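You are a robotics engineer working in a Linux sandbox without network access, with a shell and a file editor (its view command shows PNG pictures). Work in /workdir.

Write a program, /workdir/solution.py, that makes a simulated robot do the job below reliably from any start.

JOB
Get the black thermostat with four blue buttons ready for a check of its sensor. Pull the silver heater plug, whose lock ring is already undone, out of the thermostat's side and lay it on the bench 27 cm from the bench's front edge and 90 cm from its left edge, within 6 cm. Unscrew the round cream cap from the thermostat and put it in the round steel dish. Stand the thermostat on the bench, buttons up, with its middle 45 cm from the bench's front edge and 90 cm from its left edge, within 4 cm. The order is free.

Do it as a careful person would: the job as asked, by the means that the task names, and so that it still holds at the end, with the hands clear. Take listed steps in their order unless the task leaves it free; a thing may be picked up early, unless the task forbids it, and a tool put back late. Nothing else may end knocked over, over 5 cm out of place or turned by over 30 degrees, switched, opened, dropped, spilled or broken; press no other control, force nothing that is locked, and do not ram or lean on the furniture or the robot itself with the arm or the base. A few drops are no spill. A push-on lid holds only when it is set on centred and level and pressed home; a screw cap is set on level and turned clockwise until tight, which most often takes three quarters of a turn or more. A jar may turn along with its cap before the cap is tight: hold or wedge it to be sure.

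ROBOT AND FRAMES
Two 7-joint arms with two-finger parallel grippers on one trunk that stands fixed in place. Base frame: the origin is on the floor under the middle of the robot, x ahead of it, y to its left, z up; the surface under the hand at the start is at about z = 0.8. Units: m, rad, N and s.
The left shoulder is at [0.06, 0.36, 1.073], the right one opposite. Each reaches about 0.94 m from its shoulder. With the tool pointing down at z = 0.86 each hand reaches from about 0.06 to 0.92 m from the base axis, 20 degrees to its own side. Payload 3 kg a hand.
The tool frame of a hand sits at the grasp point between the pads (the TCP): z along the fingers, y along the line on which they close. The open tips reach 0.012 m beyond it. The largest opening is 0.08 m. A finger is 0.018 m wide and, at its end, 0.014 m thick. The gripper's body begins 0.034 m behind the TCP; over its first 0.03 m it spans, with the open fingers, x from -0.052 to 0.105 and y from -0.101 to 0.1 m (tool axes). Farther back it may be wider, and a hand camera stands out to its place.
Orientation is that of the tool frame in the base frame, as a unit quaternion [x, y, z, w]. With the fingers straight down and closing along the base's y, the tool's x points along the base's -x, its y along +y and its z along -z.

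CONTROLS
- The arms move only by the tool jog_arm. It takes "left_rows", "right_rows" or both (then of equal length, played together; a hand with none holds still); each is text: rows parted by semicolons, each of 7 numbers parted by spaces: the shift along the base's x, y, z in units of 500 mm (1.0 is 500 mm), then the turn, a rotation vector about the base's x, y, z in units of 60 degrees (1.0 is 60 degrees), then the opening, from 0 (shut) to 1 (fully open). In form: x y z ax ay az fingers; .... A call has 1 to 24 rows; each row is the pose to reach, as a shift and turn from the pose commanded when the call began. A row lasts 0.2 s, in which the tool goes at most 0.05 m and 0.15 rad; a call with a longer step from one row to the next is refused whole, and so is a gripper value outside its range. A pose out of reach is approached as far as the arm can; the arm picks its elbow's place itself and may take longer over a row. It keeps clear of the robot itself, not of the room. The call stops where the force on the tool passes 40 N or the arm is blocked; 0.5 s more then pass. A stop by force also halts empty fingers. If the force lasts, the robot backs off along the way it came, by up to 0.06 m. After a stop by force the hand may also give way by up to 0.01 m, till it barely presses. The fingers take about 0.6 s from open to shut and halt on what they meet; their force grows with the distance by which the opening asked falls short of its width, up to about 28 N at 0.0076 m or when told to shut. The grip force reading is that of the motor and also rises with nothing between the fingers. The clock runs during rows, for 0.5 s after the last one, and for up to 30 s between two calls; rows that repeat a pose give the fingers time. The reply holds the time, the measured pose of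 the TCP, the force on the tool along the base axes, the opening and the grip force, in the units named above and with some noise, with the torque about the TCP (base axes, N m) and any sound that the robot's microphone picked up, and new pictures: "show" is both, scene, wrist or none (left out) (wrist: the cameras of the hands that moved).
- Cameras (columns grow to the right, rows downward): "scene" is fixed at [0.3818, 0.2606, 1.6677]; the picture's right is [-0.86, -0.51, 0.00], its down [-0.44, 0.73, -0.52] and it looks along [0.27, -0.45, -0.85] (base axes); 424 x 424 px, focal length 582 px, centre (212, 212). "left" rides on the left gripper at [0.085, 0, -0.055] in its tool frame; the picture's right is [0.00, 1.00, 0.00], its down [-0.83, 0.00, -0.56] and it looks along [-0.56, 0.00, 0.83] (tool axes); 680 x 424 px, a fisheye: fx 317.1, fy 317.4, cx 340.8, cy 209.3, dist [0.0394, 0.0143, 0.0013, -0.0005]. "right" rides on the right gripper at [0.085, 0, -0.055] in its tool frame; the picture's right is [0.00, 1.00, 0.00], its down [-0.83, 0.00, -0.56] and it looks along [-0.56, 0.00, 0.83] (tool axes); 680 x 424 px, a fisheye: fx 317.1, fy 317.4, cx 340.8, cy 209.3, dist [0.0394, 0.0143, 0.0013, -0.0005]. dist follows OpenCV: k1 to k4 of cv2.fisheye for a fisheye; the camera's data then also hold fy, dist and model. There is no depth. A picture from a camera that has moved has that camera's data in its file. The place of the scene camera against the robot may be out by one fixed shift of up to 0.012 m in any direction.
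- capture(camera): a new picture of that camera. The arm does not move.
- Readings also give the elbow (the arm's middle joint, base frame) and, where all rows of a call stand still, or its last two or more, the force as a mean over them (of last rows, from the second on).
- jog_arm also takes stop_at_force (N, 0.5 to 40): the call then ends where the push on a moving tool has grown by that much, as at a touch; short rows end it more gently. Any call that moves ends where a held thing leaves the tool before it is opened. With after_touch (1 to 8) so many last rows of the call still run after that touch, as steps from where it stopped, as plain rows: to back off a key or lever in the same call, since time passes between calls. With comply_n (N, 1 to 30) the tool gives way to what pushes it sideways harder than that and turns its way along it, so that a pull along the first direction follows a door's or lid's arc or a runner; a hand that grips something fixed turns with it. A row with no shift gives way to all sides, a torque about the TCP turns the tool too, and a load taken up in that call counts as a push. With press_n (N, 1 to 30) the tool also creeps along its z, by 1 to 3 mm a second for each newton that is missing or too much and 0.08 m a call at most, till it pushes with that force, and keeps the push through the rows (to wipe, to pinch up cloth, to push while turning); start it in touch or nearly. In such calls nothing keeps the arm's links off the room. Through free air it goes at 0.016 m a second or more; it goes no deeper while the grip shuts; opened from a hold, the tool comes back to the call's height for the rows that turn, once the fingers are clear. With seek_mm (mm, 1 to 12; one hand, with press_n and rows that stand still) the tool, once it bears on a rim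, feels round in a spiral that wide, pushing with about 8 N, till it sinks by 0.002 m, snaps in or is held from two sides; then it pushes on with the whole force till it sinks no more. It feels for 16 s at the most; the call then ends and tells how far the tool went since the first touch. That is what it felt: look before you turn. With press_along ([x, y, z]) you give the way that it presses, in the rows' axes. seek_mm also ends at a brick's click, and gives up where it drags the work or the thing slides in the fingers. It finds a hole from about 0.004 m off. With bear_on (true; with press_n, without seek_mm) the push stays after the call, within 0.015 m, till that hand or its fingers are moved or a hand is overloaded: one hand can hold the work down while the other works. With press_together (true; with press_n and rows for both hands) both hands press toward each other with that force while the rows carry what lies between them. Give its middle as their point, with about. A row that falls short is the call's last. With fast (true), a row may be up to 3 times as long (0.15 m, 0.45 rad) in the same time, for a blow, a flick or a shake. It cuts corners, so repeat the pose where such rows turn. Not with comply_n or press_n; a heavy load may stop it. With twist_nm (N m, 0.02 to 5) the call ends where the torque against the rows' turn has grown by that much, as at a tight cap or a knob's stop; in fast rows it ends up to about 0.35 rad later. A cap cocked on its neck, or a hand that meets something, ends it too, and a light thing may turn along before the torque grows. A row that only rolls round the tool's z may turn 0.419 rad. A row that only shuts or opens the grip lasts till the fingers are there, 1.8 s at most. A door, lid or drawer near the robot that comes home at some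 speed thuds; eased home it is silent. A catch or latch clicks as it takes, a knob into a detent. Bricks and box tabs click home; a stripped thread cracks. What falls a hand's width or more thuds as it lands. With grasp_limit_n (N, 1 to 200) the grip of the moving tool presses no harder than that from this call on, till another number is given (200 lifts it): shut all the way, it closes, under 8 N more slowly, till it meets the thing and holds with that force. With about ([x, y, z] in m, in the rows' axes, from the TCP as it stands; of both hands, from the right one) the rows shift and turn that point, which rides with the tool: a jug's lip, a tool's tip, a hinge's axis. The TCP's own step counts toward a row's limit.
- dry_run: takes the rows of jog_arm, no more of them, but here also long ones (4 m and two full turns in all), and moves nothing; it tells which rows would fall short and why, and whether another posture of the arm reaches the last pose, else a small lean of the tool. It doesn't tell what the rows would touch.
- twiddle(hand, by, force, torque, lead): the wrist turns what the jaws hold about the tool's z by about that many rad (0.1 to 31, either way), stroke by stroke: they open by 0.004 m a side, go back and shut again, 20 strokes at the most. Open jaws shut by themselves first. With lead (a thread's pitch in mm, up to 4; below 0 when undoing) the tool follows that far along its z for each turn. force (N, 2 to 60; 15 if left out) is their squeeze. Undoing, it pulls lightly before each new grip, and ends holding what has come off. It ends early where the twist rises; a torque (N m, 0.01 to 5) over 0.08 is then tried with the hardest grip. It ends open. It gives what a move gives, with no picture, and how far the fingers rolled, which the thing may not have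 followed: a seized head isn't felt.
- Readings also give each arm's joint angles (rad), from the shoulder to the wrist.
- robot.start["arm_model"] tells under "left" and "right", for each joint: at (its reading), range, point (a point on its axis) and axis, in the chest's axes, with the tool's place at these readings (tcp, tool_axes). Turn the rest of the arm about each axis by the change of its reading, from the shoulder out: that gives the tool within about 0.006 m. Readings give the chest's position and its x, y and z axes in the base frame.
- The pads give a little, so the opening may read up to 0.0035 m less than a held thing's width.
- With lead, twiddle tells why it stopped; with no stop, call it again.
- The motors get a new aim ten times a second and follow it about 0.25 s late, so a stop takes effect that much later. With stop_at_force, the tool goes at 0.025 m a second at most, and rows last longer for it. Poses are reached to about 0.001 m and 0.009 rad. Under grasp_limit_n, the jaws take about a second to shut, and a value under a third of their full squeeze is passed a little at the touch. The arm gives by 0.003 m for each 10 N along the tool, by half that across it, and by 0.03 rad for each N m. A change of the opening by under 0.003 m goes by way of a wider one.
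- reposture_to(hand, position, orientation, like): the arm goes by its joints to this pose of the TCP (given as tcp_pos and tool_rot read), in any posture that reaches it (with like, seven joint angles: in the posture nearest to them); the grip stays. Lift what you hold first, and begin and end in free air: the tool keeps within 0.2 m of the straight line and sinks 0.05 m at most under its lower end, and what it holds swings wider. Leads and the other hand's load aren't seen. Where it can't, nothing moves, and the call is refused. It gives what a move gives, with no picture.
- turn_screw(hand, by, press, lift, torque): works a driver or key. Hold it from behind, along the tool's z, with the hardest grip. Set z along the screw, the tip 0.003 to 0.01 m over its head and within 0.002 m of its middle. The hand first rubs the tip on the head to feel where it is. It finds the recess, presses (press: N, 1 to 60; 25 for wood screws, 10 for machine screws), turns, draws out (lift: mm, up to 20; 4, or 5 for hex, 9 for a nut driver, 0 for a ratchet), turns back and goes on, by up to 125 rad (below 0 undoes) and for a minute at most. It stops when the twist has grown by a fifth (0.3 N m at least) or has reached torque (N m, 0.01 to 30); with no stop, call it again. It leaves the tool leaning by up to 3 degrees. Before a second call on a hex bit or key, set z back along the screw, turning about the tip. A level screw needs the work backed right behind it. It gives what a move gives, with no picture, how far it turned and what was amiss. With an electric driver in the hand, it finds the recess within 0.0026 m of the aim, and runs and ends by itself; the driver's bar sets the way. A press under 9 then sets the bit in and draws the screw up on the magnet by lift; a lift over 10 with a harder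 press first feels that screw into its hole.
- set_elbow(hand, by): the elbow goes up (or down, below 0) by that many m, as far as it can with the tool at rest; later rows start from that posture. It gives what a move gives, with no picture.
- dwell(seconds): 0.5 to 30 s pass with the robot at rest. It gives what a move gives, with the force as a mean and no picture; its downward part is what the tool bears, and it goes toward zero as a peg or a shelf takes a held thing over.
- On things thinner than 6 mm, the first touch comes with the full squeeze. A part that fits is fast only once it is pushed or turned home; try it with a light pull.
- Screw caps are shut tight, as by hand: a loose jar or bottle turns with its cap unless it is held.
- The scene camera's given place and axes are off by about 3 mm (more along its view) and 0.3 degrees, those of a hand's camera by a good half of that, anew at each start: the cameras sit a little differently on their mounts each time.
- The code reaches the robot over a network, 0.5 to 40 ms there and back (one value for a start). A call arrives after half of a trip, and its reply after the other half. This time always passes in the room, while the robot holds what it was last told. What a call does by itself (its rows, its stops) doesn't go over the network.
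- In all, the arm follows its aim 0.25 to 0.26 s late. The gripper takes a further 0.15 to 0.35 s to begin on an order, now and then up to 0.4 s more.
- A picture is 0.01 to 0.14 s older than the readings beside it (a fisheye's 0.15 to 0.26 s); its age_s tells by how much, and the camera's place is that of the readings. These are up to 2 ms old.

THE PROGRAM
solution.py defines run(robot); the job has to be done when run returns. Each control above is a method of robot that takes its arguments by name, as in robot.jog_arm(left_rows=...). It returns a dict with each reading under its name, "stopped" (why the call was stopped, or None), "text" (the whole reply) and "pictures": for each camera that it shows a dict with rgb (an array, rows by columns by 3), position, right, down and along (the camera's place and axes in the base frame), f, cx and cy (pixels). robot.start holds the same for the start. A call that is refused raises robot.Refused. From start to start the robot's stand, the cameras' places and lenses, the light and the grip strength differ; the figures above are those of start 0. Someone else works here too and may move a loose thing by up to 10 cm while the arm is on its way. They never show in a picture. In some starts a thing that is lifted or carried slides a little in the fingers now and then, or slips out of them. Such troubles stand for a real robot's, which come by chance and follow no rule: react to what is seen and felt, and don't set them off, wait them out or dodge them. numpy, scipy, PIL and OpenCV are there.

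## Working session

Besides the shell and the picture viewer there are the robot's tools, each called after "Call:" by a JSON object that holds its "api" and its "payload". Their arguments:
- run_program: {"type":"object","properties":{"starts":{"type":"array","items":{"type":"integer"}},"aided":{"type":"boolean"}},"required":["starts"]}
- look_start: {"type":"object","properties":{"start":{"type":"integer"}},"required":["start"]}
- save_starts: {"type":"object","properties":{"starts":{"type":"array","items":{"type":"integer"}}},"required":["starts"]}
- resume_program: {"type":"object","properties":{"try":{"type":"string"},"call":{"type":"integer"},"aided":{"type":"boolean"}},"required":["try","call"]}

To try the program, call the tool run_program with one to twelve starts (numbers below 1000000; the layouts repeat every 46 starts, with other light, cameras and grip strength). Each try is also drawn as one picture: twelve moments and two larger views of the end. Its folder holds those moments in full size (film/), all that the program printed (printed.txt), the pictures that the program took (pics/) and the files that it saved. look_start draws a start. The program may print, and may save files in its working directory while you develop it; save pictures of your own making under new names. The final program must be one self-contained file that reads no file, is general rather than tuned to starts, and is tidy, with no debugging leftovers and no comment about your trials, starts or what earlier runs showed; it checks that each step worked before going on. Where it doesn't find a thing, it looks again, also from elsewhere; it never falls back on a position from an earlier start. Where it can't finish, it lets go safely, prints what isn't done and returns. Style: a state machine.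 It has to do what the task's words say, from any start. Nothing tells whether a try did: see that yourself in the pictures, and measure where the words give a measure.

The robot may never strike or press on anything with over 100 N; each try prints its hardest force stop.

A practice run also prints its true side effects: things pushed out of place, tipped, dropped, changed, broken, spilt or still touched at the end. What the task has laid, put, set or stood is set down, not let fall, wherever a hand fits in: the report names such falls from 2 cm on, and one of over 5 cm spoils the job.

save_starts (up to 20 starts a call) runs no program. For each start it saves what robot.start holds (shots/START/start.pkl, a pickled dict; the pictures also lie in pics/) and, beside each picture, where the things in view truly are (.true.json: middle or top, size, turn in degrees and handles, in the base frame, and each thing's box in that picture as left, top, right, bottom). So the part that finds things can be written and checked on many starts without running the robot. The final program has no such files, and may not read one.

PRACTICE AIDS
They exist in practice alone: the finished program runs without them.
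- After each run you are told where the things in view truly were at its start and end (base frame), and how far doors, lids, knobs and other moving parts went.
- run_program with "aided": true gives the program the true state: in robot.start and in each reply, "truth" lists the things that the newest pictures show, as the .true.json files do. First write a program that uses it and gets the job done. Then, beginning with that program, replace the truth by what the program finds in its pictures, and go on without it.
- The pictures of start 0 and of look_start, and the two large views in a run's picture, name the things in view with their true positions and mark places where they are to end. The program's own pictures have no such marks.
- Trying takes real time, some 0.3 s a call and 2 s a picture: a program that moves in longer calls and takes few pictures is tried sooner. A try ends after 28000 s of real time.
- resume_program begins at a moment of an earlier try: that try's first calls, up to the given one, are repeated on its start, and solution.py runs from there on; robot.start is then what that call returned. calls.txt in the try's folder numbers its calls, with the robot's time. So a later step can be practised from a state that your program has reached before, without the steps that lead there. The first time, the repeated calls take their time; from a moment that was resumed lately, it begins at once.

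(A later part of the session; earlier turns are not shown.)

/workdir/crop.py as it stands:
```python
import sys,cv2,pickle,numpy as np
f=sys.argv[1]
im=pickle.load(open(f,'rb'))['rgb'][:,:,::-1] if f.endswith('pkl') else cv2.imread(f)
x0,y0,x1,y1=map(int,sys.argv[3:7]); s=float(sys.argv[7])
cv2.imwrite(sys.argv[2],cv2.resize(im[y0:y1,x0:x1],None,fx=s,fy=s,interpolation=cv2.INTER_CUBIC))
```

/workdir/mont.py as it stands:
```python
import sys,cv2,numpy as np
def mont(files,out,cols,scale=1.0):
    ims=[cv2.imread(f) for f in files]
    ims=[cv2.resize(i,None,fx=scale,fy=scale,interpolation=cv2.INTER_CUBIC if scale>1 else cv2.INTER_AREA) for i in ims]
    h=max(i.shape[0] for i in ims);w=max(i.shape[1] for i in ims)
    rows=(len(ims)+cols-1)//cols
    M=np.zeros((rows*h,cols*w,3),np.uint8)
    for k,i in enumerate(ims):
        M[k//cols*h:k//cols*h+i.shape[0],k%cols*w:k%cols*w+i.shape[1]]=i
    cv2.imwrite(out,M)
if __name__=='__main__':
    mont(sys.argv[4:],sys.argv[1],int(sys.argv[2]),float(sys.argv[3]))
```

Call:
{"api": "resume_program", "payload": {"try": "runs/012_start3", "call": 89, "aided": true}}

```text
start 3: the program ran to its end; ended at 173 s after 33 calls; force stops 0; side effects: thermostat tipped; thermostat is still touched; sensor cap is still touched; picture: runs/013_start3/film.png
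truly, at the start (base frame, m): heater plug middle [0.764, -0.013, 0.832], turned 104.0 degrees; sensor housing middle [0.812, 0.051, 0.829], slid to 0.0 (shut 0.0, open 0.0); thermostat middle [0.77, 0.05, 0.828], turned -90.0 degrees; fan lock ring middle [0.715, -0.225, 0.808], turned to 360.0 degrees (shut 0.0, open 360.0); nut middle [0.522, 0.242, 0.818], turned -90.0 degrees; nut middle [0.548, 0.268, 0.818], turned -70.0 degrees; fan plug middle [0.716, -0.236, 0.807], turned 11.0 degrees; steel parts dish middle [0.54, 0.25, 0.821], turned -90.0 degrees; nut middle [0.558, 0.236, 0.818], turned -40.0 degrees; heater lock ring middle [0.764, -0.002, 0.832], turned to 360.0 degrees (shut 0.0, open 360.0); supply lead middle [0.829, -0.009, 0.807]; fan lead middle [0.832, -0.432, 0.802]; unit button middle [0.965, -0.12, 0.858], slid to -0.0 (shut 0.0, open 0.002); heater lead middle [0.745, 0.122, 0.805]; fan rotor middle [0.964, -0.349, 0.856], turned to -0.0 degrees (shut 0.0, open 360.0); sensor cap middle [0.825, 0.051, 0.829], turned -90.0 degrees
truly, at the end (base frame, m): heater plug middle [0.577, 0.02, 0.842], turned -61.0 degrees; sensor housing middle [0.649, 0.011, 0.872], slid to 0.0 (shut 0.0, open 0.0); thermostat middle [0.636, 0.04, 0.846], turned -155.0 degrees; work bench top [0.8, 0.05, 0.8], turned -90.0 degrees; sensor cap middle [0.668, -0.037, 0.92], turned 36.0 degrees; output socket middle [0.589, 0.026, 0.843], slid to -0.0 (shut 0.0, open 0.0); heater lock ring middle [0.586, 0.024, 0.842], turned to 360.0 degrees (shut 0.0, open 360.0); supply lead middle [0.739, 0.031, 0.811]; heater lead middle [0.672, 0.155, 0.806]; fan lock ring middle [0.715, -0.225, 0.808], turned to 360.0 degrees (shut 0.0, open 360.0); steel parts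 dish middle [0.54, 0.25, 0.821], turned -90.0 degrees; fan plug middle [0.716, -0.236, 0.807], turned 11.0 degrees; capacitor middle [0.9, 0.265, 0.807], turned -60.0 degrees; unit button middle [0.965, -0.12, 0.858], slid to -0.0 (shut 0.0, open 0.002); room thermometer middle [0.971, -0.121, 0.829], turned -102.0 degrees; terminal block middle [0.92, 0.295, 0.805], turned -78.0 degrees
truly, parts that move: sensor housing slides from 0 (shut) to 0 (open) mm: 0 at the start, 0 to 0 on the way, 0 at the end; fan lock ring turns from 0 (shut) to 360 (open) degrees: 360 at the start, 360 to 360 on the way, 360 at the end; heater lock ring turns from 0 (shut) to 360 (open) degrees: 360 at the start, 360 to 360 on the way, 360 at the end; unit button slides from 0 (shut) to 2 (open) mm: -0 at the start, -0 to -0 on the way, -0 at the end; fan rotor turns from 0 (shut) to 360 (open) degrees: -0 at the start, -0 to -0 on the way, -0 at the end; socket switch turns from -12 (shut) to 12 (open) degrees: 12 at the start, 12 to 12 on the way, 12 at the end; output socket slides from 0 (shut) to 0 (open) mm: -0 at the start, -0 to -0 on the way, -0 at the end
.  1.  1.] 5.0 52
shut F [ 0.1 -0.1  0.4] M [0.   0.03 0.04] 0.0455 p [58.1  2.2 -1.7] cap [57.  1.  1.] 5.0 52
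tension F [-6.5  3.9 -4.6] M [-0.01 -0.09 -0.06] 0.0455 p [60.8 -0.3 -0.7] cap [57.  0.  1.] 5.0 52
turn10 F [-5.4  3.  -3. ] M [-0.   -0.09 -0.05] 0.0455 p [60.4  0.  -0.6] cap [57.  0.  1.] 15.0 52
turn25 F [-3.1  2.3 -3.4] M [-0.06 -0.07 -0.04] 0.0455 p [61.7  0.2 -0.4] cap [59.  1.  1.] 24.0 52
turn42 F [-2.6  2.6 -5.7] M [-0.31 -0.04 -0.02] 0.0455 p [62.5 -0.9 -2.1] cap [60.  1.  1.] 27.0 52
turn60 F [-3.   3.2 -4.8] M [-0.18 -0.07 -0.  ] 0.0455 p [63.3  0.1 -1.1] cap [59.  1.  2.] 29.0 52
back F [-0.9 -0.2 -0.2] M [-0.04  0.01  0.01] 0.0604 p [58.8 -0.6  1.3] cap [59.  1.  2.] 29.0 52
shut F [ 2.3  1.  -2. ] M [-0.01 -0.    0.02] 0.0458 p [58.6 -0.6  0.2] cap [60.  1.  1.] 29.0 52
tension F [-7.   1.2 -6.2] M [-0.02 -0.    0.04] 0.0458 p [61.3 -0.5  0.1] cap [59.  1.  2.] 29.0 52
turn10 F [-5.9 -2.7 -6.1] M [-0.19 -0.01  0.06] 0.0454 p [61.7 -0.7 -1. ] cap [60.  2.  2.] 32.0 52
turn25 F [-5.8 -0.6 -9.1] M [-0.33 -0.02  0.01] 0.0454 p [62.8 -0.2 -1.5] cap [61.  1.  2.] 35.0 51
turn42 F [ -4.8   0.9 -11.8] M [-0.45 -0.1   0.02] 0.0456 p [63.8  0.7 -3. ] cap [61.  2.  3.] 44.0 51
turn60 F [ -4.6   0.9 -17.9] M [-0.47 -0.19 -0.01] 0.0448 p [64.2  0.1 -6.1] cap [61.  1.  4.] 50.0 50
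back F [-0.9 -0.1  0. ] M [ 0.03  0.01 -0.04] 0.0598 p [59.5 -0.1 -0. ] cap [61.  6.  8.] -1.0 45
shut F [ 0.8 -0.6  2.3] M [ 0.    0.01 -0.  ] 0.0458 p [59.7  0.1  0.5] cap [61.  3.  2.] -8.0 47
tension F [0.6 0.1 0.5] M [ 0.01  0.01 -0.01] 0.0458 p [64.8 -0.2  0.3] cap [66.  3.  2.] -8.0 47
turn10 F [-0.2  0.1 -0.7] M [ 0.02 -0.06 -0.03] 0.0458 p [65.1  0.1  1.3] cap [66.  4.  4.] 4.0 46
turn25 F [ 0.1 -0.1 -0.8] M [-0.    0.01  0.  ] 0.0458 p [64.7 -1.3  0.1] cap [66.  2.  4.] 14.0 46
turn42 F [ 0.2  1.2 -1.9] M [ 0.   -0.   -0.01] 0.0458 p [64.8 -0.3  0.3] cap [66.  2.  5.] 25.0 46
turn60 F [-0.5  0.6 -0.7] M [-0.    0.01 -0.02] 0.0458 p [65.2  0.1 -0.4] cap [66.  2.  5.] 36.0 46
pull F [-1.   0.5 -0.5] M [ 0.03 -0.    0.02] 0.0458 p [68.  -0.2  0.4] cap [68.  1.  6.] 36.0 46
pull F [ 0.   0.9 -0. ] M [0.01 0.02 0.02] 0.0458 p [71.5 -0.2  0.3] cap [72.  1.  6.] 36.0 46
pull F [ 0.2 -0.6  0.3] M [-0.02  0.01 -0.01] 0.0458 p [75.3  0.3  1.6] cap [76.  1.  8.] 36.0 46
pull F [-0.1 -0.  -1. ] M [-0.01  0.02 -0.02] 0.0458 p [80.4  0.7  0.6] cap [81.  2.  6.] 36.0 46
off F [-0.   0.  -0.4] M [ 0.01 -0.    0.  ] 0.0458 p [110.4  -0.3   1. ] cap [111.   1.   7.] 36.0 46
```

```bash
cd /workdir; D=runs/013_start3; python3 crop.py $D/c2.pkl v/a1.png 200 80 480 400 2.5; python3 crop.py $D/c3.pkl v/a2.png 400 150 680 424 2.5;  python3 crop.py runs/012_start3/c2.pkl v/a3.png 200 80 480 400 2.5; python3 mont.py v/a.png 3 1 v/a{1,2,3}.png; ls runs/011_start4/film
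```

```text
00_0s.png
01_15s.png
02_30s.png
03_50s.png
04_68s.png
05_85s.png
06_98s.png
07_117s.png
08_143s.png
09_172s.png
10_193s.png
11_218s.png
```

View /workdir/v/a.png

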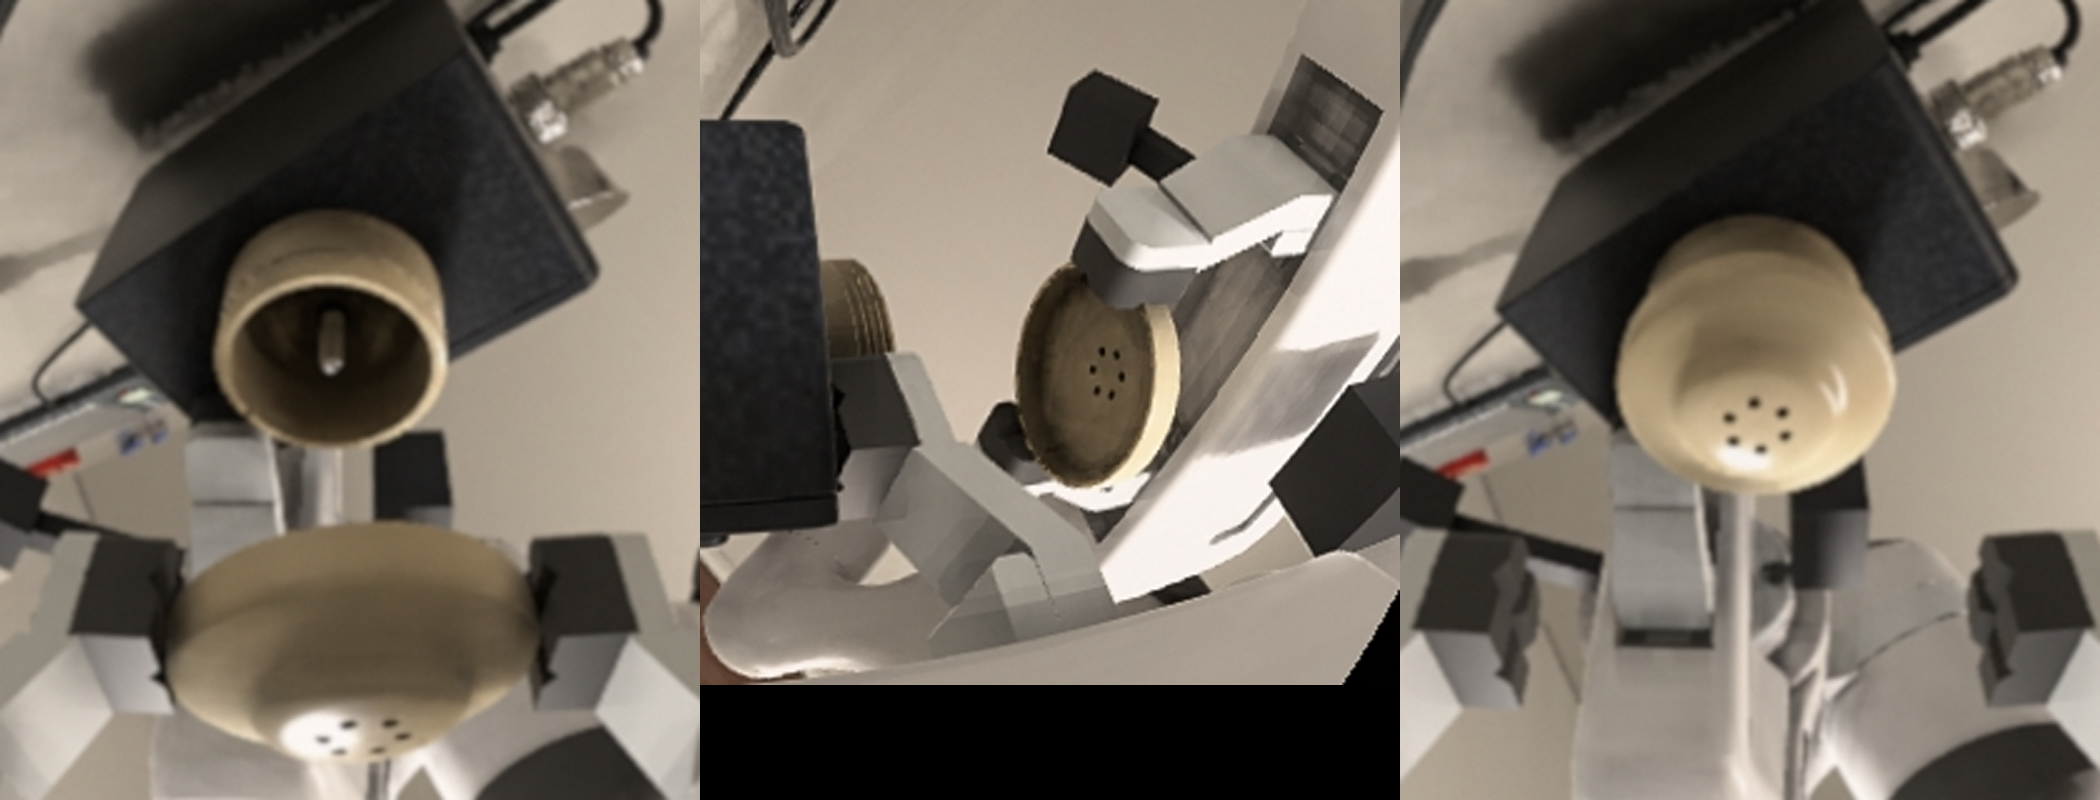

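```bash
cd /workdir && ls && ls runs && cat dev/lib0.py
```

```text
crop.py
dev
lst.py
mont.py
pics
runs
shots
solution.py
start0
v
003_start4
005_start4
006_start4
007_start4
008_start4
009_start4
010_start4
011_start4
012_start3
013_start3
import numpy as np, cv2, pickle
from scipy.spatial.transform import Rotation as Rot
np.set_printoptions(precision=4, suppress=True, linewidth=160)

def unit(v):
    v=np.asarray(v,float); return v/np.linalg.norm(v)
def frame(z, x):
    z=unit(z); x=np.asarray(x,float); x=unit(x-z*(x@z))
    return np.column_stack([x,np.cross(z,x),z])
def rot(axis,deg):
    return Rot.from_rotvec(unit(axis)*np.radians(deg)).as_matrix()
DOWN=frame([0,0,-1],[-1,0,0])
CAM_AT=np.array([0.085,0,-0.055]); CAM_ALONG=unit([-0.5624,0,0.8269])

class Bot:
    def __init__(s,robot):
        s.r=robot; s.last=robot.start; s.grip={}
        for h in ('left','right'):
            s.grip[h]=0.0 if robot.start[h+'_grasp_force']>5 else robot.start[h+'_opening']/0.08
            s.grip[h]=min(1.0,max(0.0,s.grip[h]))
        s.cmd={h:(s.pos(h),s.R(h)) for h in ('left','right')}
        s.truth={}; s.note(robot.start); s.n=0
    def note(s,r):
        for t in r.get('truth',[]) or []:
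            s.truth[t['name']]=t
    def take(s,r):
        s.last={**s.last,**r}; s.note(r); return r
    def pos(s,h): return np.array(s.last[h+'_tcp_pos'])
    def R(s,h): return Rot.from_quat(s.last[h+'_tool_rot']).as_matrix()
    def show(s,tag,h=None):
        for k in ([h] if h else ['left','right']):
            l=s.last
            print(f"{tag} t={l['time']} {k} p={s.pos(k)} z={s.R(k)[:,2]} F={l[k+'_force']} M={l[k+'_moment']} o={l[k+'_opening']} g={l[k+'_grasp_force']}")
    def move(s,goals,step=0.04,turn=0.13,hold=0,**kw):
        """goals: hand -> (pos, R, opening)"""
        while True:
            plan={}; n=1
            for h,(p,R,o) in goals.items():
                d=np.zeros(3) if p is None else np.asarray(p)-s.cmd[h][0]
                w=np.zeros(3) if R is None else Rot.from_matrix(R@s.cmd[h][1].T).as_rotvec()
                if o is not None: s.grip[h]=o
                plan[h]=(d,w)
                n=max(n,int(np.ceil(np.linalg.norm(d)/step)),int(np.ceil(np.linalg.norm(w)/turn)))
            m=min(n,24-hold)
            rows={}
            for h,(d,w) in plan.items():
                ks=list(range(1,m+1))+[m]*hold
                rows[h+'_rows']='; '.join(' '.join(f'{v:.5f}' for v in [*(d*k/n/0.5),*(w*k/n/(np.pi/3)),s.grip[h]]) for k in ks)
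            r=s.take(s.r.jog_arm(**rows,**kw))
            for h,(d,w) in plan.items():
                s.cmd[h]=(s.cmd[h][0]+d*m/n,Rot.from_rotvec(w*m/n).as_matrix()@s.cmd[h][1])
                if r['stopped'] or np.linalg.norm(s.cmd[h][0]-s.pos(h))>0.01: s.cmd[h]=(s.pos(h),s.R(h))
            if r['stopped'] : print('STOPPED',r['stopped'][:130])
            if m==n or r['stopped']: return r
    def go(s,h,p=None,R=None,o=None,**kw):
        return s.move({h:(p,R,o)},**kw)
    def fingers(s,h,o,**kw):
        s.grip[h]=o
        return s.take(s.r.jog_arm(**{h+'_rows':f'0 0 0 0 0 0 {o}'},**kw))
    def snap(s,c,name=None):
        r=s.take(s.r.capture(camera=c)); p=r['pictures'][c]
        if name:
            pickle.dump(dict(p,truth=r.get('truth'),tcp=r.get(c+'_tcp_pos'),rot=r.get(c+'_tool_rot')),open(name+'.pkl','wb'))
        return p

def tpose(b):
    t=b.truth['thermostat']; return np.array(t['centre'][:2]+[0.8]), rot([0,0,1],t['yaw']+90)
def endgrip(c,T,side,tilt,Y=0.037,Z=0.040,X=0.0):
    a=np.radians(tilt)
    return c+T@[X,side*Y,Z], T@frame([0,-side*np.sin(a),-np.cos(a)],[0,side,0])
def tr(b,*names):
    for n in names:
        t=b.truth.get(n)
        if t: print('   truth',n,{k:t[k] for k in t if k in('centre','yaw','tilt','foot_top_z','now')})
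def viewpose(target,dirn,upx,dist):
    a=unit(dirn); x=np.array(upx,float); x=unit(x-a*(x@a))
    R=frame(0.8269*a+0.5624*x,-0.5624*a+0.8269*x)
    return np.asarray(target)-a*dist-R@CAM_AT,R
```

```bash
cd /workdir && cat dev/e6.py && echo ------------- && cat dev/e7.py && echo ------------- && cat dev/cam.py
```

```text
def run(robot):
    b=Bot(robot); b.snap('scene')
    import builtins
    log=open('log.txt','w')
    def print(*a): builtins.print(*a,file=log,flush=True)
    globals()['print']=print
    seen={}
    def watch(tag):
        for n in ('thermostat','steel parts dish','sensor cap','heater plug'):
            t=b.truth.get(n)
            if t and (n not in seen or np.linalg.norm(np.array(t['centre'])-seen[n])>0.003):
                seen[n]=np.array(t['centre']); print('   ',tag,b.last['time'],n,t['centre'],t['yaw'],t['tilt'])
    def snap(c,name): b.snap(c,name); watch(name)
    watch('start')
    c0,T0=tpose(b); goal=c0+[0.09,-0.05,0]; pgoal=c0+[-0.09,-0.05,0]
    Z=[0,0,1]; LP=([0.45,0.62,1.12],rot([0,1,0],20)@DOWN); RP=([0.45,-0.35,1.12],rot([0,1,0],20)@DOWN)
    b.move({'left':(*LP,1.0),'right':(*RP,1.0)},hold=2); snap('left','s1'); snap('right','s2'); snap('scene','s3')
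    b.go('left',[0.45,0.40,1.12],hold=2); snap('left','s4')
    def look(h,az,name,c):
        d=rot(Z,az)@unit([0.45,0,-0.89]); p,R=viewpose(c+[0,0,0.056],d,-(rot(Z,az)@[1,0,0]),0.2); b.go(h,p,R,hold=2); snap(h,name)
    c,T=tpose(b); look('right',0,'t1',c); look('right',90,'t2',c); b.go('right',b.pos('right')+[-0.05,-0.1,0.1]); b.go('right',*RP)
    c,T=tpose(b); look('left',0,'t3',c); look('left',-90,'t4',c)
    def grasp(tag):
        for k in range(3):
            c,T=tpose(b); pl,Rl=endgrip(c,T,1,28,Y=0.038,Z=0.045)
            b.go('left',pl+[0,0,0.075]+T[:,1]*0.01,Rl,1.0,hold=2); snap('left',tag+str(k))
            if np.linalg.norm(tpose(b)[0]-c)<0.002: break
        b.go('left',pl-0.03*Rl[:,2],Rl)
        b.go('left',pl,Rl,stop_at_force=6,hold=2); b.fingers('left',0); b.show('shut','left'); snap('left',tag+'h')
        return c,T,(T.T@(b.cmd['left'][0]-c), T.T@b.cmd['left'][1])
    c,T,G=grasp('g')
    def put(c2,T2,**kw): return b.go('left',c2+T2@G[0],T2@G[1],**kw)
    def tilted(edge,yaw,beta):
        T2=rot(Z,yaw)@rot([0,1,0],-beta); return np.array(edge)-T2@[-0.0345,0,0],T2
    up=np.array([0,0,0.0015]); E=np.array([0.63,0.05,0.8015])
    put(c+up,T); put(*tilted(E,-68,0),step=0.02,hold=2); b.show('slid','left'); snap('scene','p0')
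    for be in (12,25,38): c2,T2=tilted(E+[0,0,0.001],-68,be); put(c2,T2)
    put(c2,T2,hold=3); b.show('present','left'); snap('left','p1')
    X=0.056; cap=lambda X:c2+T2@[X,0.001,0.029]; ax=T2[:,0]
    U=lambda roll:T2@rot([1,0,0],roll)@frame([-1,0,0],[0,-1,0])
    b.go('right',cap(0.2),U(0),1.0); b.go('right',cap(0.12),U(0),0.75,hold=2); snap('right','c0'); snap('scene','c1')
    b.go('right',cap(X),U(-5),0.75,hold=2,stop_at_force=5)
    free=False
    for s in range(14):
        if s%3==0: snap('right',f'u{s}')
        b.fingers('right',0)
        r=b.go('right',cap(X),U(60),hold=3,twist_nm=1.6); f0=np.dot(b.last['right_force'],ax); m0=np.dot(b.last['right_moment'],ax)
        if r['stopped']: return
        fs=[]
        for d in (0.004,0.007,0.010,0.014):
            b.go('right',cap(X+d),U(60),hold=3); fs.append(np.dot(b.last['right_force'],ax))
            if fs[-1]<-3.5: break
        else: free=True
        print(s,f't {b.last["time"]} f0 {f0:.1f} m0 {m0:.2f}',np.round(fs,1),b.last['right_opening'],b.last['left_opening'],b.last['left_force']); watch('stroke')
        if free: break
        b.go('right',cap(X),U(60)); b.fingers('right',0.75); X+=0.0003
        b.go('right',cap(X),U(-5),hold=2)
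    b.go('right',cap(X+0.05),U(60),hold=2); snap('right','c2'); snap('left','c3'); b.show('off','right')
    Rc=rot(Z,40)@DOWN
    b.go('right',[0.62,-0.13,0.92],Rc); b.go('right',[0.55,-0.12,0.85],Rc,hold=2); snap('right','c4'); b.show('wait','right')
    for be in (25,12,0): put(*tilted(E,-68,be))
    rest=goal+[-0.09,0.05,0]
    put(rest+up,np.eye(3),step=0.02,hold=2); b.show('rest','left'); put(rest-2*up,np.eye(3),stop_at_force=4); b.show('set','left')
    b.fingers('left',1); b.go('left',b.pos('left')-0.08*b.R('left')[:,2]); b.go('left',[0.6,0.35,1.05]); b.go('left',*LP,hold=2); snap('scene','r0'); snap('left','r1')
    D=np.array(b.truth['steel parts dish']['centre'][:2]+[0.8]); dd=unit([-0.5,-0.85,0])
    Rd=rot(Z,60)@DOWN
    b.go('right',D+dd*0.14+[0,0,0.05],Rd); b.go('right',D+dd*0.12+[0,0,0.075],Rd,hold=2); snap('right','d0')
    D=np.array(b.truth['steel parts dish']['centre'][:2]+[0.8]); S=D+[0.0,-0.036,0]
    b.go('right',S+[0,0,0.07],Rd,hold=2); snap('right','d1')
    b.go('right',S+[0,0,0.015],Rd,stop_at_force=2.5); b.show('dish','right'); watch('dish'); b.fingers('right',0.72); b.go('right',S+[0,0,0.07]); b.go('right',S+[-0.02,-0.04,0.16],o=1.0,hold=2); snap('right','d2')
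    b.go('right',[0.5,-0.1,1.05],DOWN); b.go('right',*RP,hold=2); snap('left','d3'); snap('scene','d4')
    b.go('left',[0.6,0.3,1.05],rot(Z,-60)@DOWN)
    c,T,G=grasp('k')
    pr,Rr=endgrip(c,T,-1,15,Y=0.067,Z=0.035,X=-0.006)
    b.go('right',pr-0.15*Rr[:,2],Rr,0.4); b.go('right',pr-0.06*Rr[:,2],Rr,0.4,hold=2); snap('right','q0')
    b.go('right',pr,Rr,stop_at_force=6,hold=1); b.fingers('right',0); b.show('plug','right')
    b.go('right',pr-T[:,1]*0.028,Rr,step=0.004,hold=2); b.show('pulled','right'); snap('right','q1')
    R2=rot(Z,-50)@Rr
    b.go('right',pr-T[:,1]*0.035-T[:,0]*0.07,Rr); b.go('right',pgoal+[-0.005,-0.01,0.03],R2,hold=2); watch('over')
    b.go('right',pgoal+[-0.005,-0.01,0.005],R2,stop_at_force=2.5); b.show('lay','right'); b.fingers('right',0.4)
    b.go('right',b.pos('right')+[0,0,0.05]); b.go('right',b.pos('right')+[-0.02,-0.05,0.06],o=1.0,hold=2); snap('right','q2'); b.go('right',*RP)
    put(c+up,T); put(goal+up,rot(Z,20),step=0.02,hold=2); b.show('goal','left'); put(goal-2*up,rot(Z,20),stop_at_force=4); b.show('set','left')
    b.fingers('left',1); b.go('left',b.pos('left')-0.08*b.R('left')[:,2],hold=2); snap('left','e0'); b.go('left',[0.6,0.35,1.05]); b.go('left',*LP,hold=2); snap('scene','e1')
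    p,R=viewpose(pgoal,[0.3,0,-0.95],[-1,0,0],0.22); b.go('right',p,R,hold=2); snap('right','e2'); b.go('right',*RP)
-------------
def run(robot):
    b=Bot(robot); b.snap('scene'); b.snap('right')
    b.grip['right']=0.75
    Z=[0,0,1]
    def tilted(edge,yaw,beta):
        T2=rot(Z,yaw)@rot([0,1,0],-beta); return np.array(edge)-T2@[-0.0345,0,0],T2
    c2,T2=tilted([0.63,0.05,0.8025],-68,38)
    X=0.058; cap=lambda X:c2+T2@[X,0.001,0.029]; ax=T2[:,0]
    U=lambda roll:T2@rot([1,0,0],roll)@frame([-1,0,0],[0,-1,0])
    def rep(tag):
        l=b.last; t=b.truth
        print(tag,'F',np.round(T2.T@l['right_force'],1),'M',np.round(T2.T@l['right_moment'],2),l['right_opening'],'p',np.round(1000*T2.T@(b.pos('right')-cap(0)),1),'cap',np.round(1000*T2.T@(np.array(t['sensor cap']['centre'])-t['thermostat']['centre'])),t['sensor cap']['yaw'],t['sensor cap']['tilt'])
    rep('start')
    for s in range(4):
        b.fingers('right',0); rep('shut')
        b.go('right',cap(X+0.005),U(-5),hold=2); rep('tension')
        for roll in (10,25,42,60):
            b.go('right',cap(X+0.005),U(roll),hold=2); rep(f'turn{roll}')
        if np.dot(b.last['right_force'],ax)>-2.5:
            for d in (0.008,0.011,0.015,0.02):
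                b.go('right',cap(X+d),U(60),hold=2); rep('pull')
                if np.dot(b.last['right_force'],ax)<-5: break
            else: break
        b.go('right',cap(X),U(60)); b.fingers('right',0.75); X+=0.0003
        b.go('right',cap(X),U(-5),hold=1); rep('back')
    b.go('right',cap(X+0.05),U(60),hold=2,stop_at_force=8); b.snap('right','c2'); b.snap('left','c3'); rep('off')
-------------
import numpy as np, cv2, pickle
np.set_printoptions(precision=4, suppress=True, linewidth=160)
def project(p,P):
    P=np.asarray(P,float); d=P-p['position']
    x=d@p['right']; y=d@p['down']; z=d@p['along']
    if p.get('model')=='fisheye':
        r=np.hypot(x,y); th=np.arctan2(r,z); k=p['dist']; t2=th*th
        s=th*(1+t2*(k[0]+t2*(k[1]+t2*(k[2]+t2*k[3]))))/np.maximum(r,1e-12)
        return np.stack([p['cx']+p['f']*x*s,p['cy']+p['fy']*y*s],-1)
    return np.stack([p['cx']+p['f']*x/z,p['cy']+p['f']*y/z],-1)
def rays(p,uv):
    uv=np.asarray(uv,float); x=(uv[...,0]-p['cx'])/p['f']; y=(uv[...,1]-p['cy'])/p.get('fy',p['f'])
    if p.get('model')=='fisheye':
        rd=np.maximum(np.hypot(x,y),1e-12); th=rd.copy(); k=p['dist']
        for _ in range(10):
            t2=th*th; th=rd/(1+t2*(k[0]+t2*(k[1]+t2*(k[2]+t2*k[3]))))
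        x,y,z=x/rd*np.sin(th),y/rd*np.sin(th),np.cos(th)
    else: z=np.ones_like(x)
    d=x[...,None]*p['right']+y[...,None]*p['down']+z[...,None]*p['along']
    return d/np.linalg.norm(d,axis=-1,keepdims=True)
def tri(obs):
    A=np.zeros((3,3));b=np.zeros(3)
    for p,uv in obs:
        d=rays(p,uv); M=np.eye(3)-np.outer(d,d); A+=M; b+=M@p['position']
    X=np.linalg.solve(A,b)
    return X,[np.round(project(p,X)-uv,1) for p,uv in obs]
def rect(p,o,u,v,n,m,res):
    g=o+(np.arange(m)[:,None,None]-m/2+.5)*res*np.asarray(v)+(np.arange(n)[None,:,None]-n/2+.5)*res*np.asarray(u)
    uv=project(p,g).astype(np.float32)
    return cv2.remap(p['rgb'],uv[...,0],uv[...,1],cv2.INTER_CUBIC)
def grid(im,res,step=0.01):
    im=im.copy();m,n=im.shape[:2]
    for k in range(-30,31):
        a=int(n/2+k*step/res);b=int(m/2+k*step/res)
        for j in range(-30,31):
            cv2.circle(im,(a,int(m/2+j*step/res)),1 if (k or j) else 3,(255,0,0),-1)
    return im
L=lambda f:pickle.load(open(f,'rb'))
```

```bash
cd /workdir && cat runs/013_start3/printed.txt | cut -c1-220 | head -80; ls runs/013_start3; cat runs/012_start3/log.txt | cut -c1-200 | head -60
```

```text
start F [-0.4  0.2  0. ] M [ 0.01 -0.04 -0.01] 0.0601 p [58.1  2.  -2.4] cap [57.  1.  1.] 5.0 52
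shut F [ 0.1 -0.1  0.4] M [0.   0.03 0.04] 0.0455 p [58.1  2.2 -1.7] cap [57.  1.  1.] 5.0 52
tension F [-6.5  3.9 -4.6] M [-0.01 -0.09 -0.06] 0.0455 p [60.8 -0.3 -0.7] cap [57.  0.  1.] 5.0 52
turn10 F [-5.4  3.  -3. ] M [-0.   -0.09 -0.05] 0.0455 p [60.4  0.  -0.6] cap [57.  0.  1.] 15.0 52
turn25 F [-3.1  2.3 -3.4] M [-0.06 -0.07 -0.04] 0.0455 p [61.7  0.2 -0.4] cap [59.  1.  1.] 24.0 52
turn42 F [-2.6  2.6 -5.7] M [-0.31 -0.04 -0.02] 0.0455 p [62.5 -0.9 -2.1] cap [60.  1.  1.] 27.0 52
turn60 F [-3.   3.2 -4.8] M [-0.18 -0.07 -0.  ] 0.0455 p [63.3  0.1 -1.1] cap [59.  1.  2.] 29.0 52
back F [-0.9 -0.2 -0.2] M [-0.04  0.01  0.01] 0.0604 p [58.8 -0.6  1.3] cap [59.  1.  2.] 29.0 52
shut F [ 2.3  1.  -2. ] M [-0.01 -0.    0.02] 0.0458 p [58.6 -0.6  0.2] cap [60.  1.  1.] 29.0 52
tension F [-7.   1.2 -6.2] M [-0.02 -0.    0.04] 0.0458 p [61.3 -0.5  0.1] cap [59.  1.  2.] 29.0 52
turn10 F [-5.9 -2.7 -6.1] M [-0.19 -0.01  0.06] 0.0454 p [61.7 -0.7 -1. ] cap [60.  2.  2.] 32.0 52
turn25 F [-5.8 -0.6 -9.1] M [-0.33 -0.02  0.01] 0.0454 p [62.8 -0.2 -1.5] cap [61.  1.  2.] 35.0 51
turn42 F [ -4.8   0.9 -11.8] M [-0.45 -0.1   0.02] 0.0456 p [63.8  0.7 -3. ] cap [61.  2.  3.] 44.0 51
turn60 F [ -4.6   0.9 -17.9] M [-0.47 -0.19 -0.01] 0.0448 p [64.2  0.1 -6.1] cap [61.  1.  4.] 50.0 50
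back F [-0.9 -0.1  0. ] M [ 0.03  0.01 -0.04] 0.0598 p [59.5 -0.1 -0. ] cap [61.  6.  8.] -1.0 45
shut F [ 0.8 -0.6  2.3] M [ 0.    0.01 -0.  ] 0.0458 p [59.7  0.1  0.5] cap [61.  3.  2.] -8.0 47
tension F [0.6 0.1 0.5] M [ 0.01  0.01 -0.01] 0.0458 p [64.8 -0.2  0.3] cap [66.  3.  2.] -8.0 47
turn10 F [-0.2  0.1 -0.7] M [ 0.02 -0.06 -0.03] 0.0458 p [65.1  0.1  1.3] cap [66.  4.  4.] 4.0 46
turn25 F [ 0.1 -0.1 -0.8] M [-0.    0.01  0.  ] 0.0458 p [64.7 -1.3  0.1] cap [66.  2.  4.] 14.0 46
turn42 F [ 0.2  1.2 -1.9] M [ 0.   -0.   -0.01] 0.0458 p [64.8 -0.3  0.3] cap [66.  2.  5.] 25.0 46
turn60 F [-0.5  0.6 -0.7] M [-0.    0.01 -0.02] 0.0458 p [65.2  0.1 -0.4] cap [66.  2.  5.] 36.0 46
pull F [-1.   0.5 -0.5] M [ 0.03 -0.    0.02] 0.0458 p [68.  -0.2  0.4] cap [68.  1.  6.] 36.0 46
pull F [ 0.   0.9 -0. ] M [0.01 0.02 0.02] 0.0458 p [71.5 -0.2  0.3] cap [72.  1.  6.] 36.0 46
pull F [ 0.2 -0.6  0.3] M [-0.02  0.01 -0.01] 0.0458 p [75.3  0.3  1.6] cap [76.  1.  8.] 36.0 46
pull F [-0.1 -0.  -1. ] M [-0.01  0.02 -0.02] 0.0458 p [80.4  0.7  0.6] cap [81.  2.  6.] 36.0 46
off F [-0.   0.  -0.4] M [ 0.01 -0.    0.  ] 0.0458 p [110.4  -0.3   1. ] cap [111.   1.   7.] 36.0 46
c2.pkl
c3.pkl
calls.txt
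film
film.png
pics
printed.txt
solution.py
    start 0.0 thermostat [0.77, 0.05, 0.828] -90.0 0
    start 0.0 steel parts dish [0.54, 0.25, 0.821] -90.0 0
    start 0.0 sensor cap [0.825, 0.051, 0.829] -90.0 90
    start 0.0 heater plug [0.764, -0.013, 0.832] 104.0 90
shut t=27.5 left p=[0.7698 0.0875 0.8457] z=[-0.0003 -0.4666 -0.8844] F=[-0.1, -0.2, 0.7] M=[0.01, 0.04, -0.02] o=0.0695 g=35.8
slid t=31.2 left p=[0.6786 0.033  0.8461] z=[-0.4365 -0.1736 -0.8828] F=[-0.2, 0.7, -0.1] M=[0.02, -0.14, 0.0] o=0.0695 g=36.3
    p0 31.2 thermostat [0.644, 0.019, 0.828] -158.0 0
    p0 31.2 sensor cap [0.665, -0.032, 0.829] -158.0 90
    p0 31.2 heater plug [0.583, 0.001, 0.833] 131.0 90
present t=35.3 left p=[0.6653 0.0649 0.8593] z=[-0.2324 -0.6797 -0.6957] F=[-0.5, 0.3, -2.5] M=[0.07, -0.1, 0.01] o=0.0695 g=35.7
    p1 35.3 thermostat [0.634, 0.041, 0.845] -158.0 38
    p1 35.3 sensor cap [0.651, 0.001, 0.88] -158.0 52
    p1 35.3 heater plug [0.574, 0.024, 0.845] -68.0 90
0 t 51.5 f0 2.7 m0 -0.06 [-2.  -6.7] 0.0452 0.0695 [1.4, -5.4, 0.5]
    stroke 51.5 thermostat [0.635, 0.038, 0.845] -156.0 38
    stroke 51.5 sensor cap [0.652, -0.002, 0.88] -113.0 52
    stroke 51.5 heater plug [0.575, 0.02, 0.843] -64.0 92
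1 t 61.9 f0 1.5 m0 0.01 [-4.9] 0.0458 0.0695 [2.4, -2.1, -0.2]
2 t 72.7 f0 2.1 m0 0.01 [-3.8] 0.045 0.0695 [0.1, -3.3, -1.1]
3 t 83.0 f0 0.8 m0 -0.04 [-4.] 0.0459 0.0695 [1.0, -2.5, 0.9]
4 t 93.4 f0 0.5 m0 0.06 [-5.1] 0.0453 0.0695 [2.0, -5.1, -0.3]
5 t 103.7 f0 0.6 m0 0.08 [-3.9] 0.0458 0.0695 [2.3, -2.9, 0.0]
6 t 114.2 f0 1.0 m0 0.01 [-5.3] 0.0451 0.0695 [2.1, -2.7, 0.4]
7 t 126.0 f0 -0.0 m0 -0.04 [-2.7 -6.1] 0.046 0.0695 [1.7, -4.4, 2.0]
8 t 137.8 f0 -0.7 m0 -0.02 [-2.6 -4.9] 0.0456 0.0695 [3.7, -2.8, 0.3]
    stroke 137.8 sensor cap [0.655, -0.004, 0.882] 49.0 52
9 t 150.2 f0 -0.6 m0 -0.01 [-4.8] 0.0457 0.0695 [-1.2, -1.6, 3.3]
10 t 164.2 f0 2.5 m0 -0.32 [ 0.5 -3.2 -6.7] 0.0446 0.0695 [2.0, 2.5, 16.1]
    stroke 164.2 thermostat [0.64, 0.04, 0.851] -154.0 40
    stroke 164.2 sensor cap [0.659, -0.001, 0.891] 116.0 51
    stroke 164.2 heater plug [0.581, 0.019, 0.847] -60.0 93
11 t 175.9 f0 -0.0 m0 -0.13 [-5.1] 0.0458 0.0695 [0.3, -3.2, 5.3]
    stroke 175.9 thermostat [0.636, 0.038, 0.846] -155.0 39
    stroke 175.9 sensor cap [0.655, -0.005, 0.884] 136.0 52
    stroke 175.9 heater plug [0.576, 0.019, 0.842] -61.0 93
12 t 188.7 f0 0.2 m0 -0.13 [-5.] 0.0452 0.0695 [0.4, -2.6, 5.3]
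13 t 200.0 f0 0.3 m0 -0.13 [-5.1] 0.0458 0.0695 [1.3, -2.5, 4.4]
off t=207.3 right p=[ 0.6697 -0.0391  0.9127] z=[-0.2945  0.7316 -0.6149] F=[-0.8, -0.1, -0.4] M=[-0.03, 0.01, 0.0] o=0.06 g=0.0
wait t=211.2 right p=[ 0.552  -0.119   0.8499] z=[ 0.0026 -0.0012 -1.    ] F=[-0.1, 0.2, -0.5] M=[-0.01, -0.01, -0.03] o=0.06 g=0.0
rest t=217.0 left p=[0.7699 0.0888 0.8473] z=[-0.0003 -0.4769 -0.8789] F=[1.1, 1.1, 0.4] M=[-0.18, -0.08, -0.01] o=0.0695 g=36.2
STOPPED stopped in row 1 (left hand): the force on the tool changed by as much as was asked; the commanded pose now lies on the row's line
set t=218.0 left p=[0.7694 0.0885 0.8463] z=[-0.0038 -0.4769 -0.8789] F=[-0.4, -0.7, -2.4] M=[-0.03, -0.02, 0.0] o=0.0695 g=35.9
    r0 226.1 thermostat [0.77, 0.051, 0.828] -90.0 0
    r0 226.1 sensor cap [0.831, 0.051, 0.829] -90.0 92
    r0 226.1 heater plug [0.763, -0.012, 0.832] 94.0 90
STOPPED stopped in row 1 (right hand): the force on the tool changed by as much as was asked; the commanded pose now lies on the row's lin
dish t=232.4 right p=[0.5392 0.2139 0.8541] z=[ 0.0065 -0.0032 -1.    ] F=[0.4, -0.1, 1.0] M=[-0.01, -0.02, 0.07] o=0.0599 g=0.0
shut t=251.9 left p=[0.7678 0.0875 0.8466] z=[ 0.0048 -0.4603 -0.8878] F=[0.1, 0.2, 0.0] M=[-0.03, 0.05, -0.03] o=0.0692 g=36.0
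plug t=260.9 right p=[ 0.7655 -0.0148  0.8318] z=[-0.0076  0.2623 -0.965 ] F=[-3.7, 0.2, 0.6] M=[0.04, 0.01, -0.01] o=0.0124 g=36.4
pulled t=263.4 right p=[ 0.7668 -0.0422  0.833 ] z=[-0.0046  0.2621 -0.965 ] F=[0.2, 1.5, 0.0] M=[-0.01, 0.01, 0.02] o=0.0124 g=36.0
    q1 263.4 heater plug [0.767, -0.039, 0.834] 29.0 90
    over 268.2 heater plug [0.68, -0.007, 0.829] -78.0 90
STOPPED stopped in row 1 (right hand): the force on the tool changed by as much as was asked; the commanded pose now lies on the row's lin
lay t=269.7 right p=[ 0.6776 -0.0087  0.8142] z=[ 0.1944  0.1665 -0.9667] F=[-0.1, -0.8, 0.7] M=[0.01, 0.0, 0.04] o=0.0124 g=36.1
    q2 273.4 heater plug [0.686, 0.001, 0.807] 166.0 92
goal t=279.6 left p=[0.8452 0.0334 0.8475] z=[ 0.1612 -0.4306 -0.888 ] F=[-0.3, -0.3, 0.1] M=[0.08, 0.0, -0.02] o=0.0692 g=36.5
set t=280.3 left p=[0.8452 0.0335 0.8465] z=[ 0.16   -0.4321 -0.8875] F=[1.7, -0.6, 3.0] M=[0.05, 0.14, -0.05] o=0.0692 g=35.8
    e0 283.5 thermostat [0.858, -0.001, 0.828] -70.0 0
    e0 283.5 sensor cap [0.916, 0.02, 0.829] -69.0 92
```

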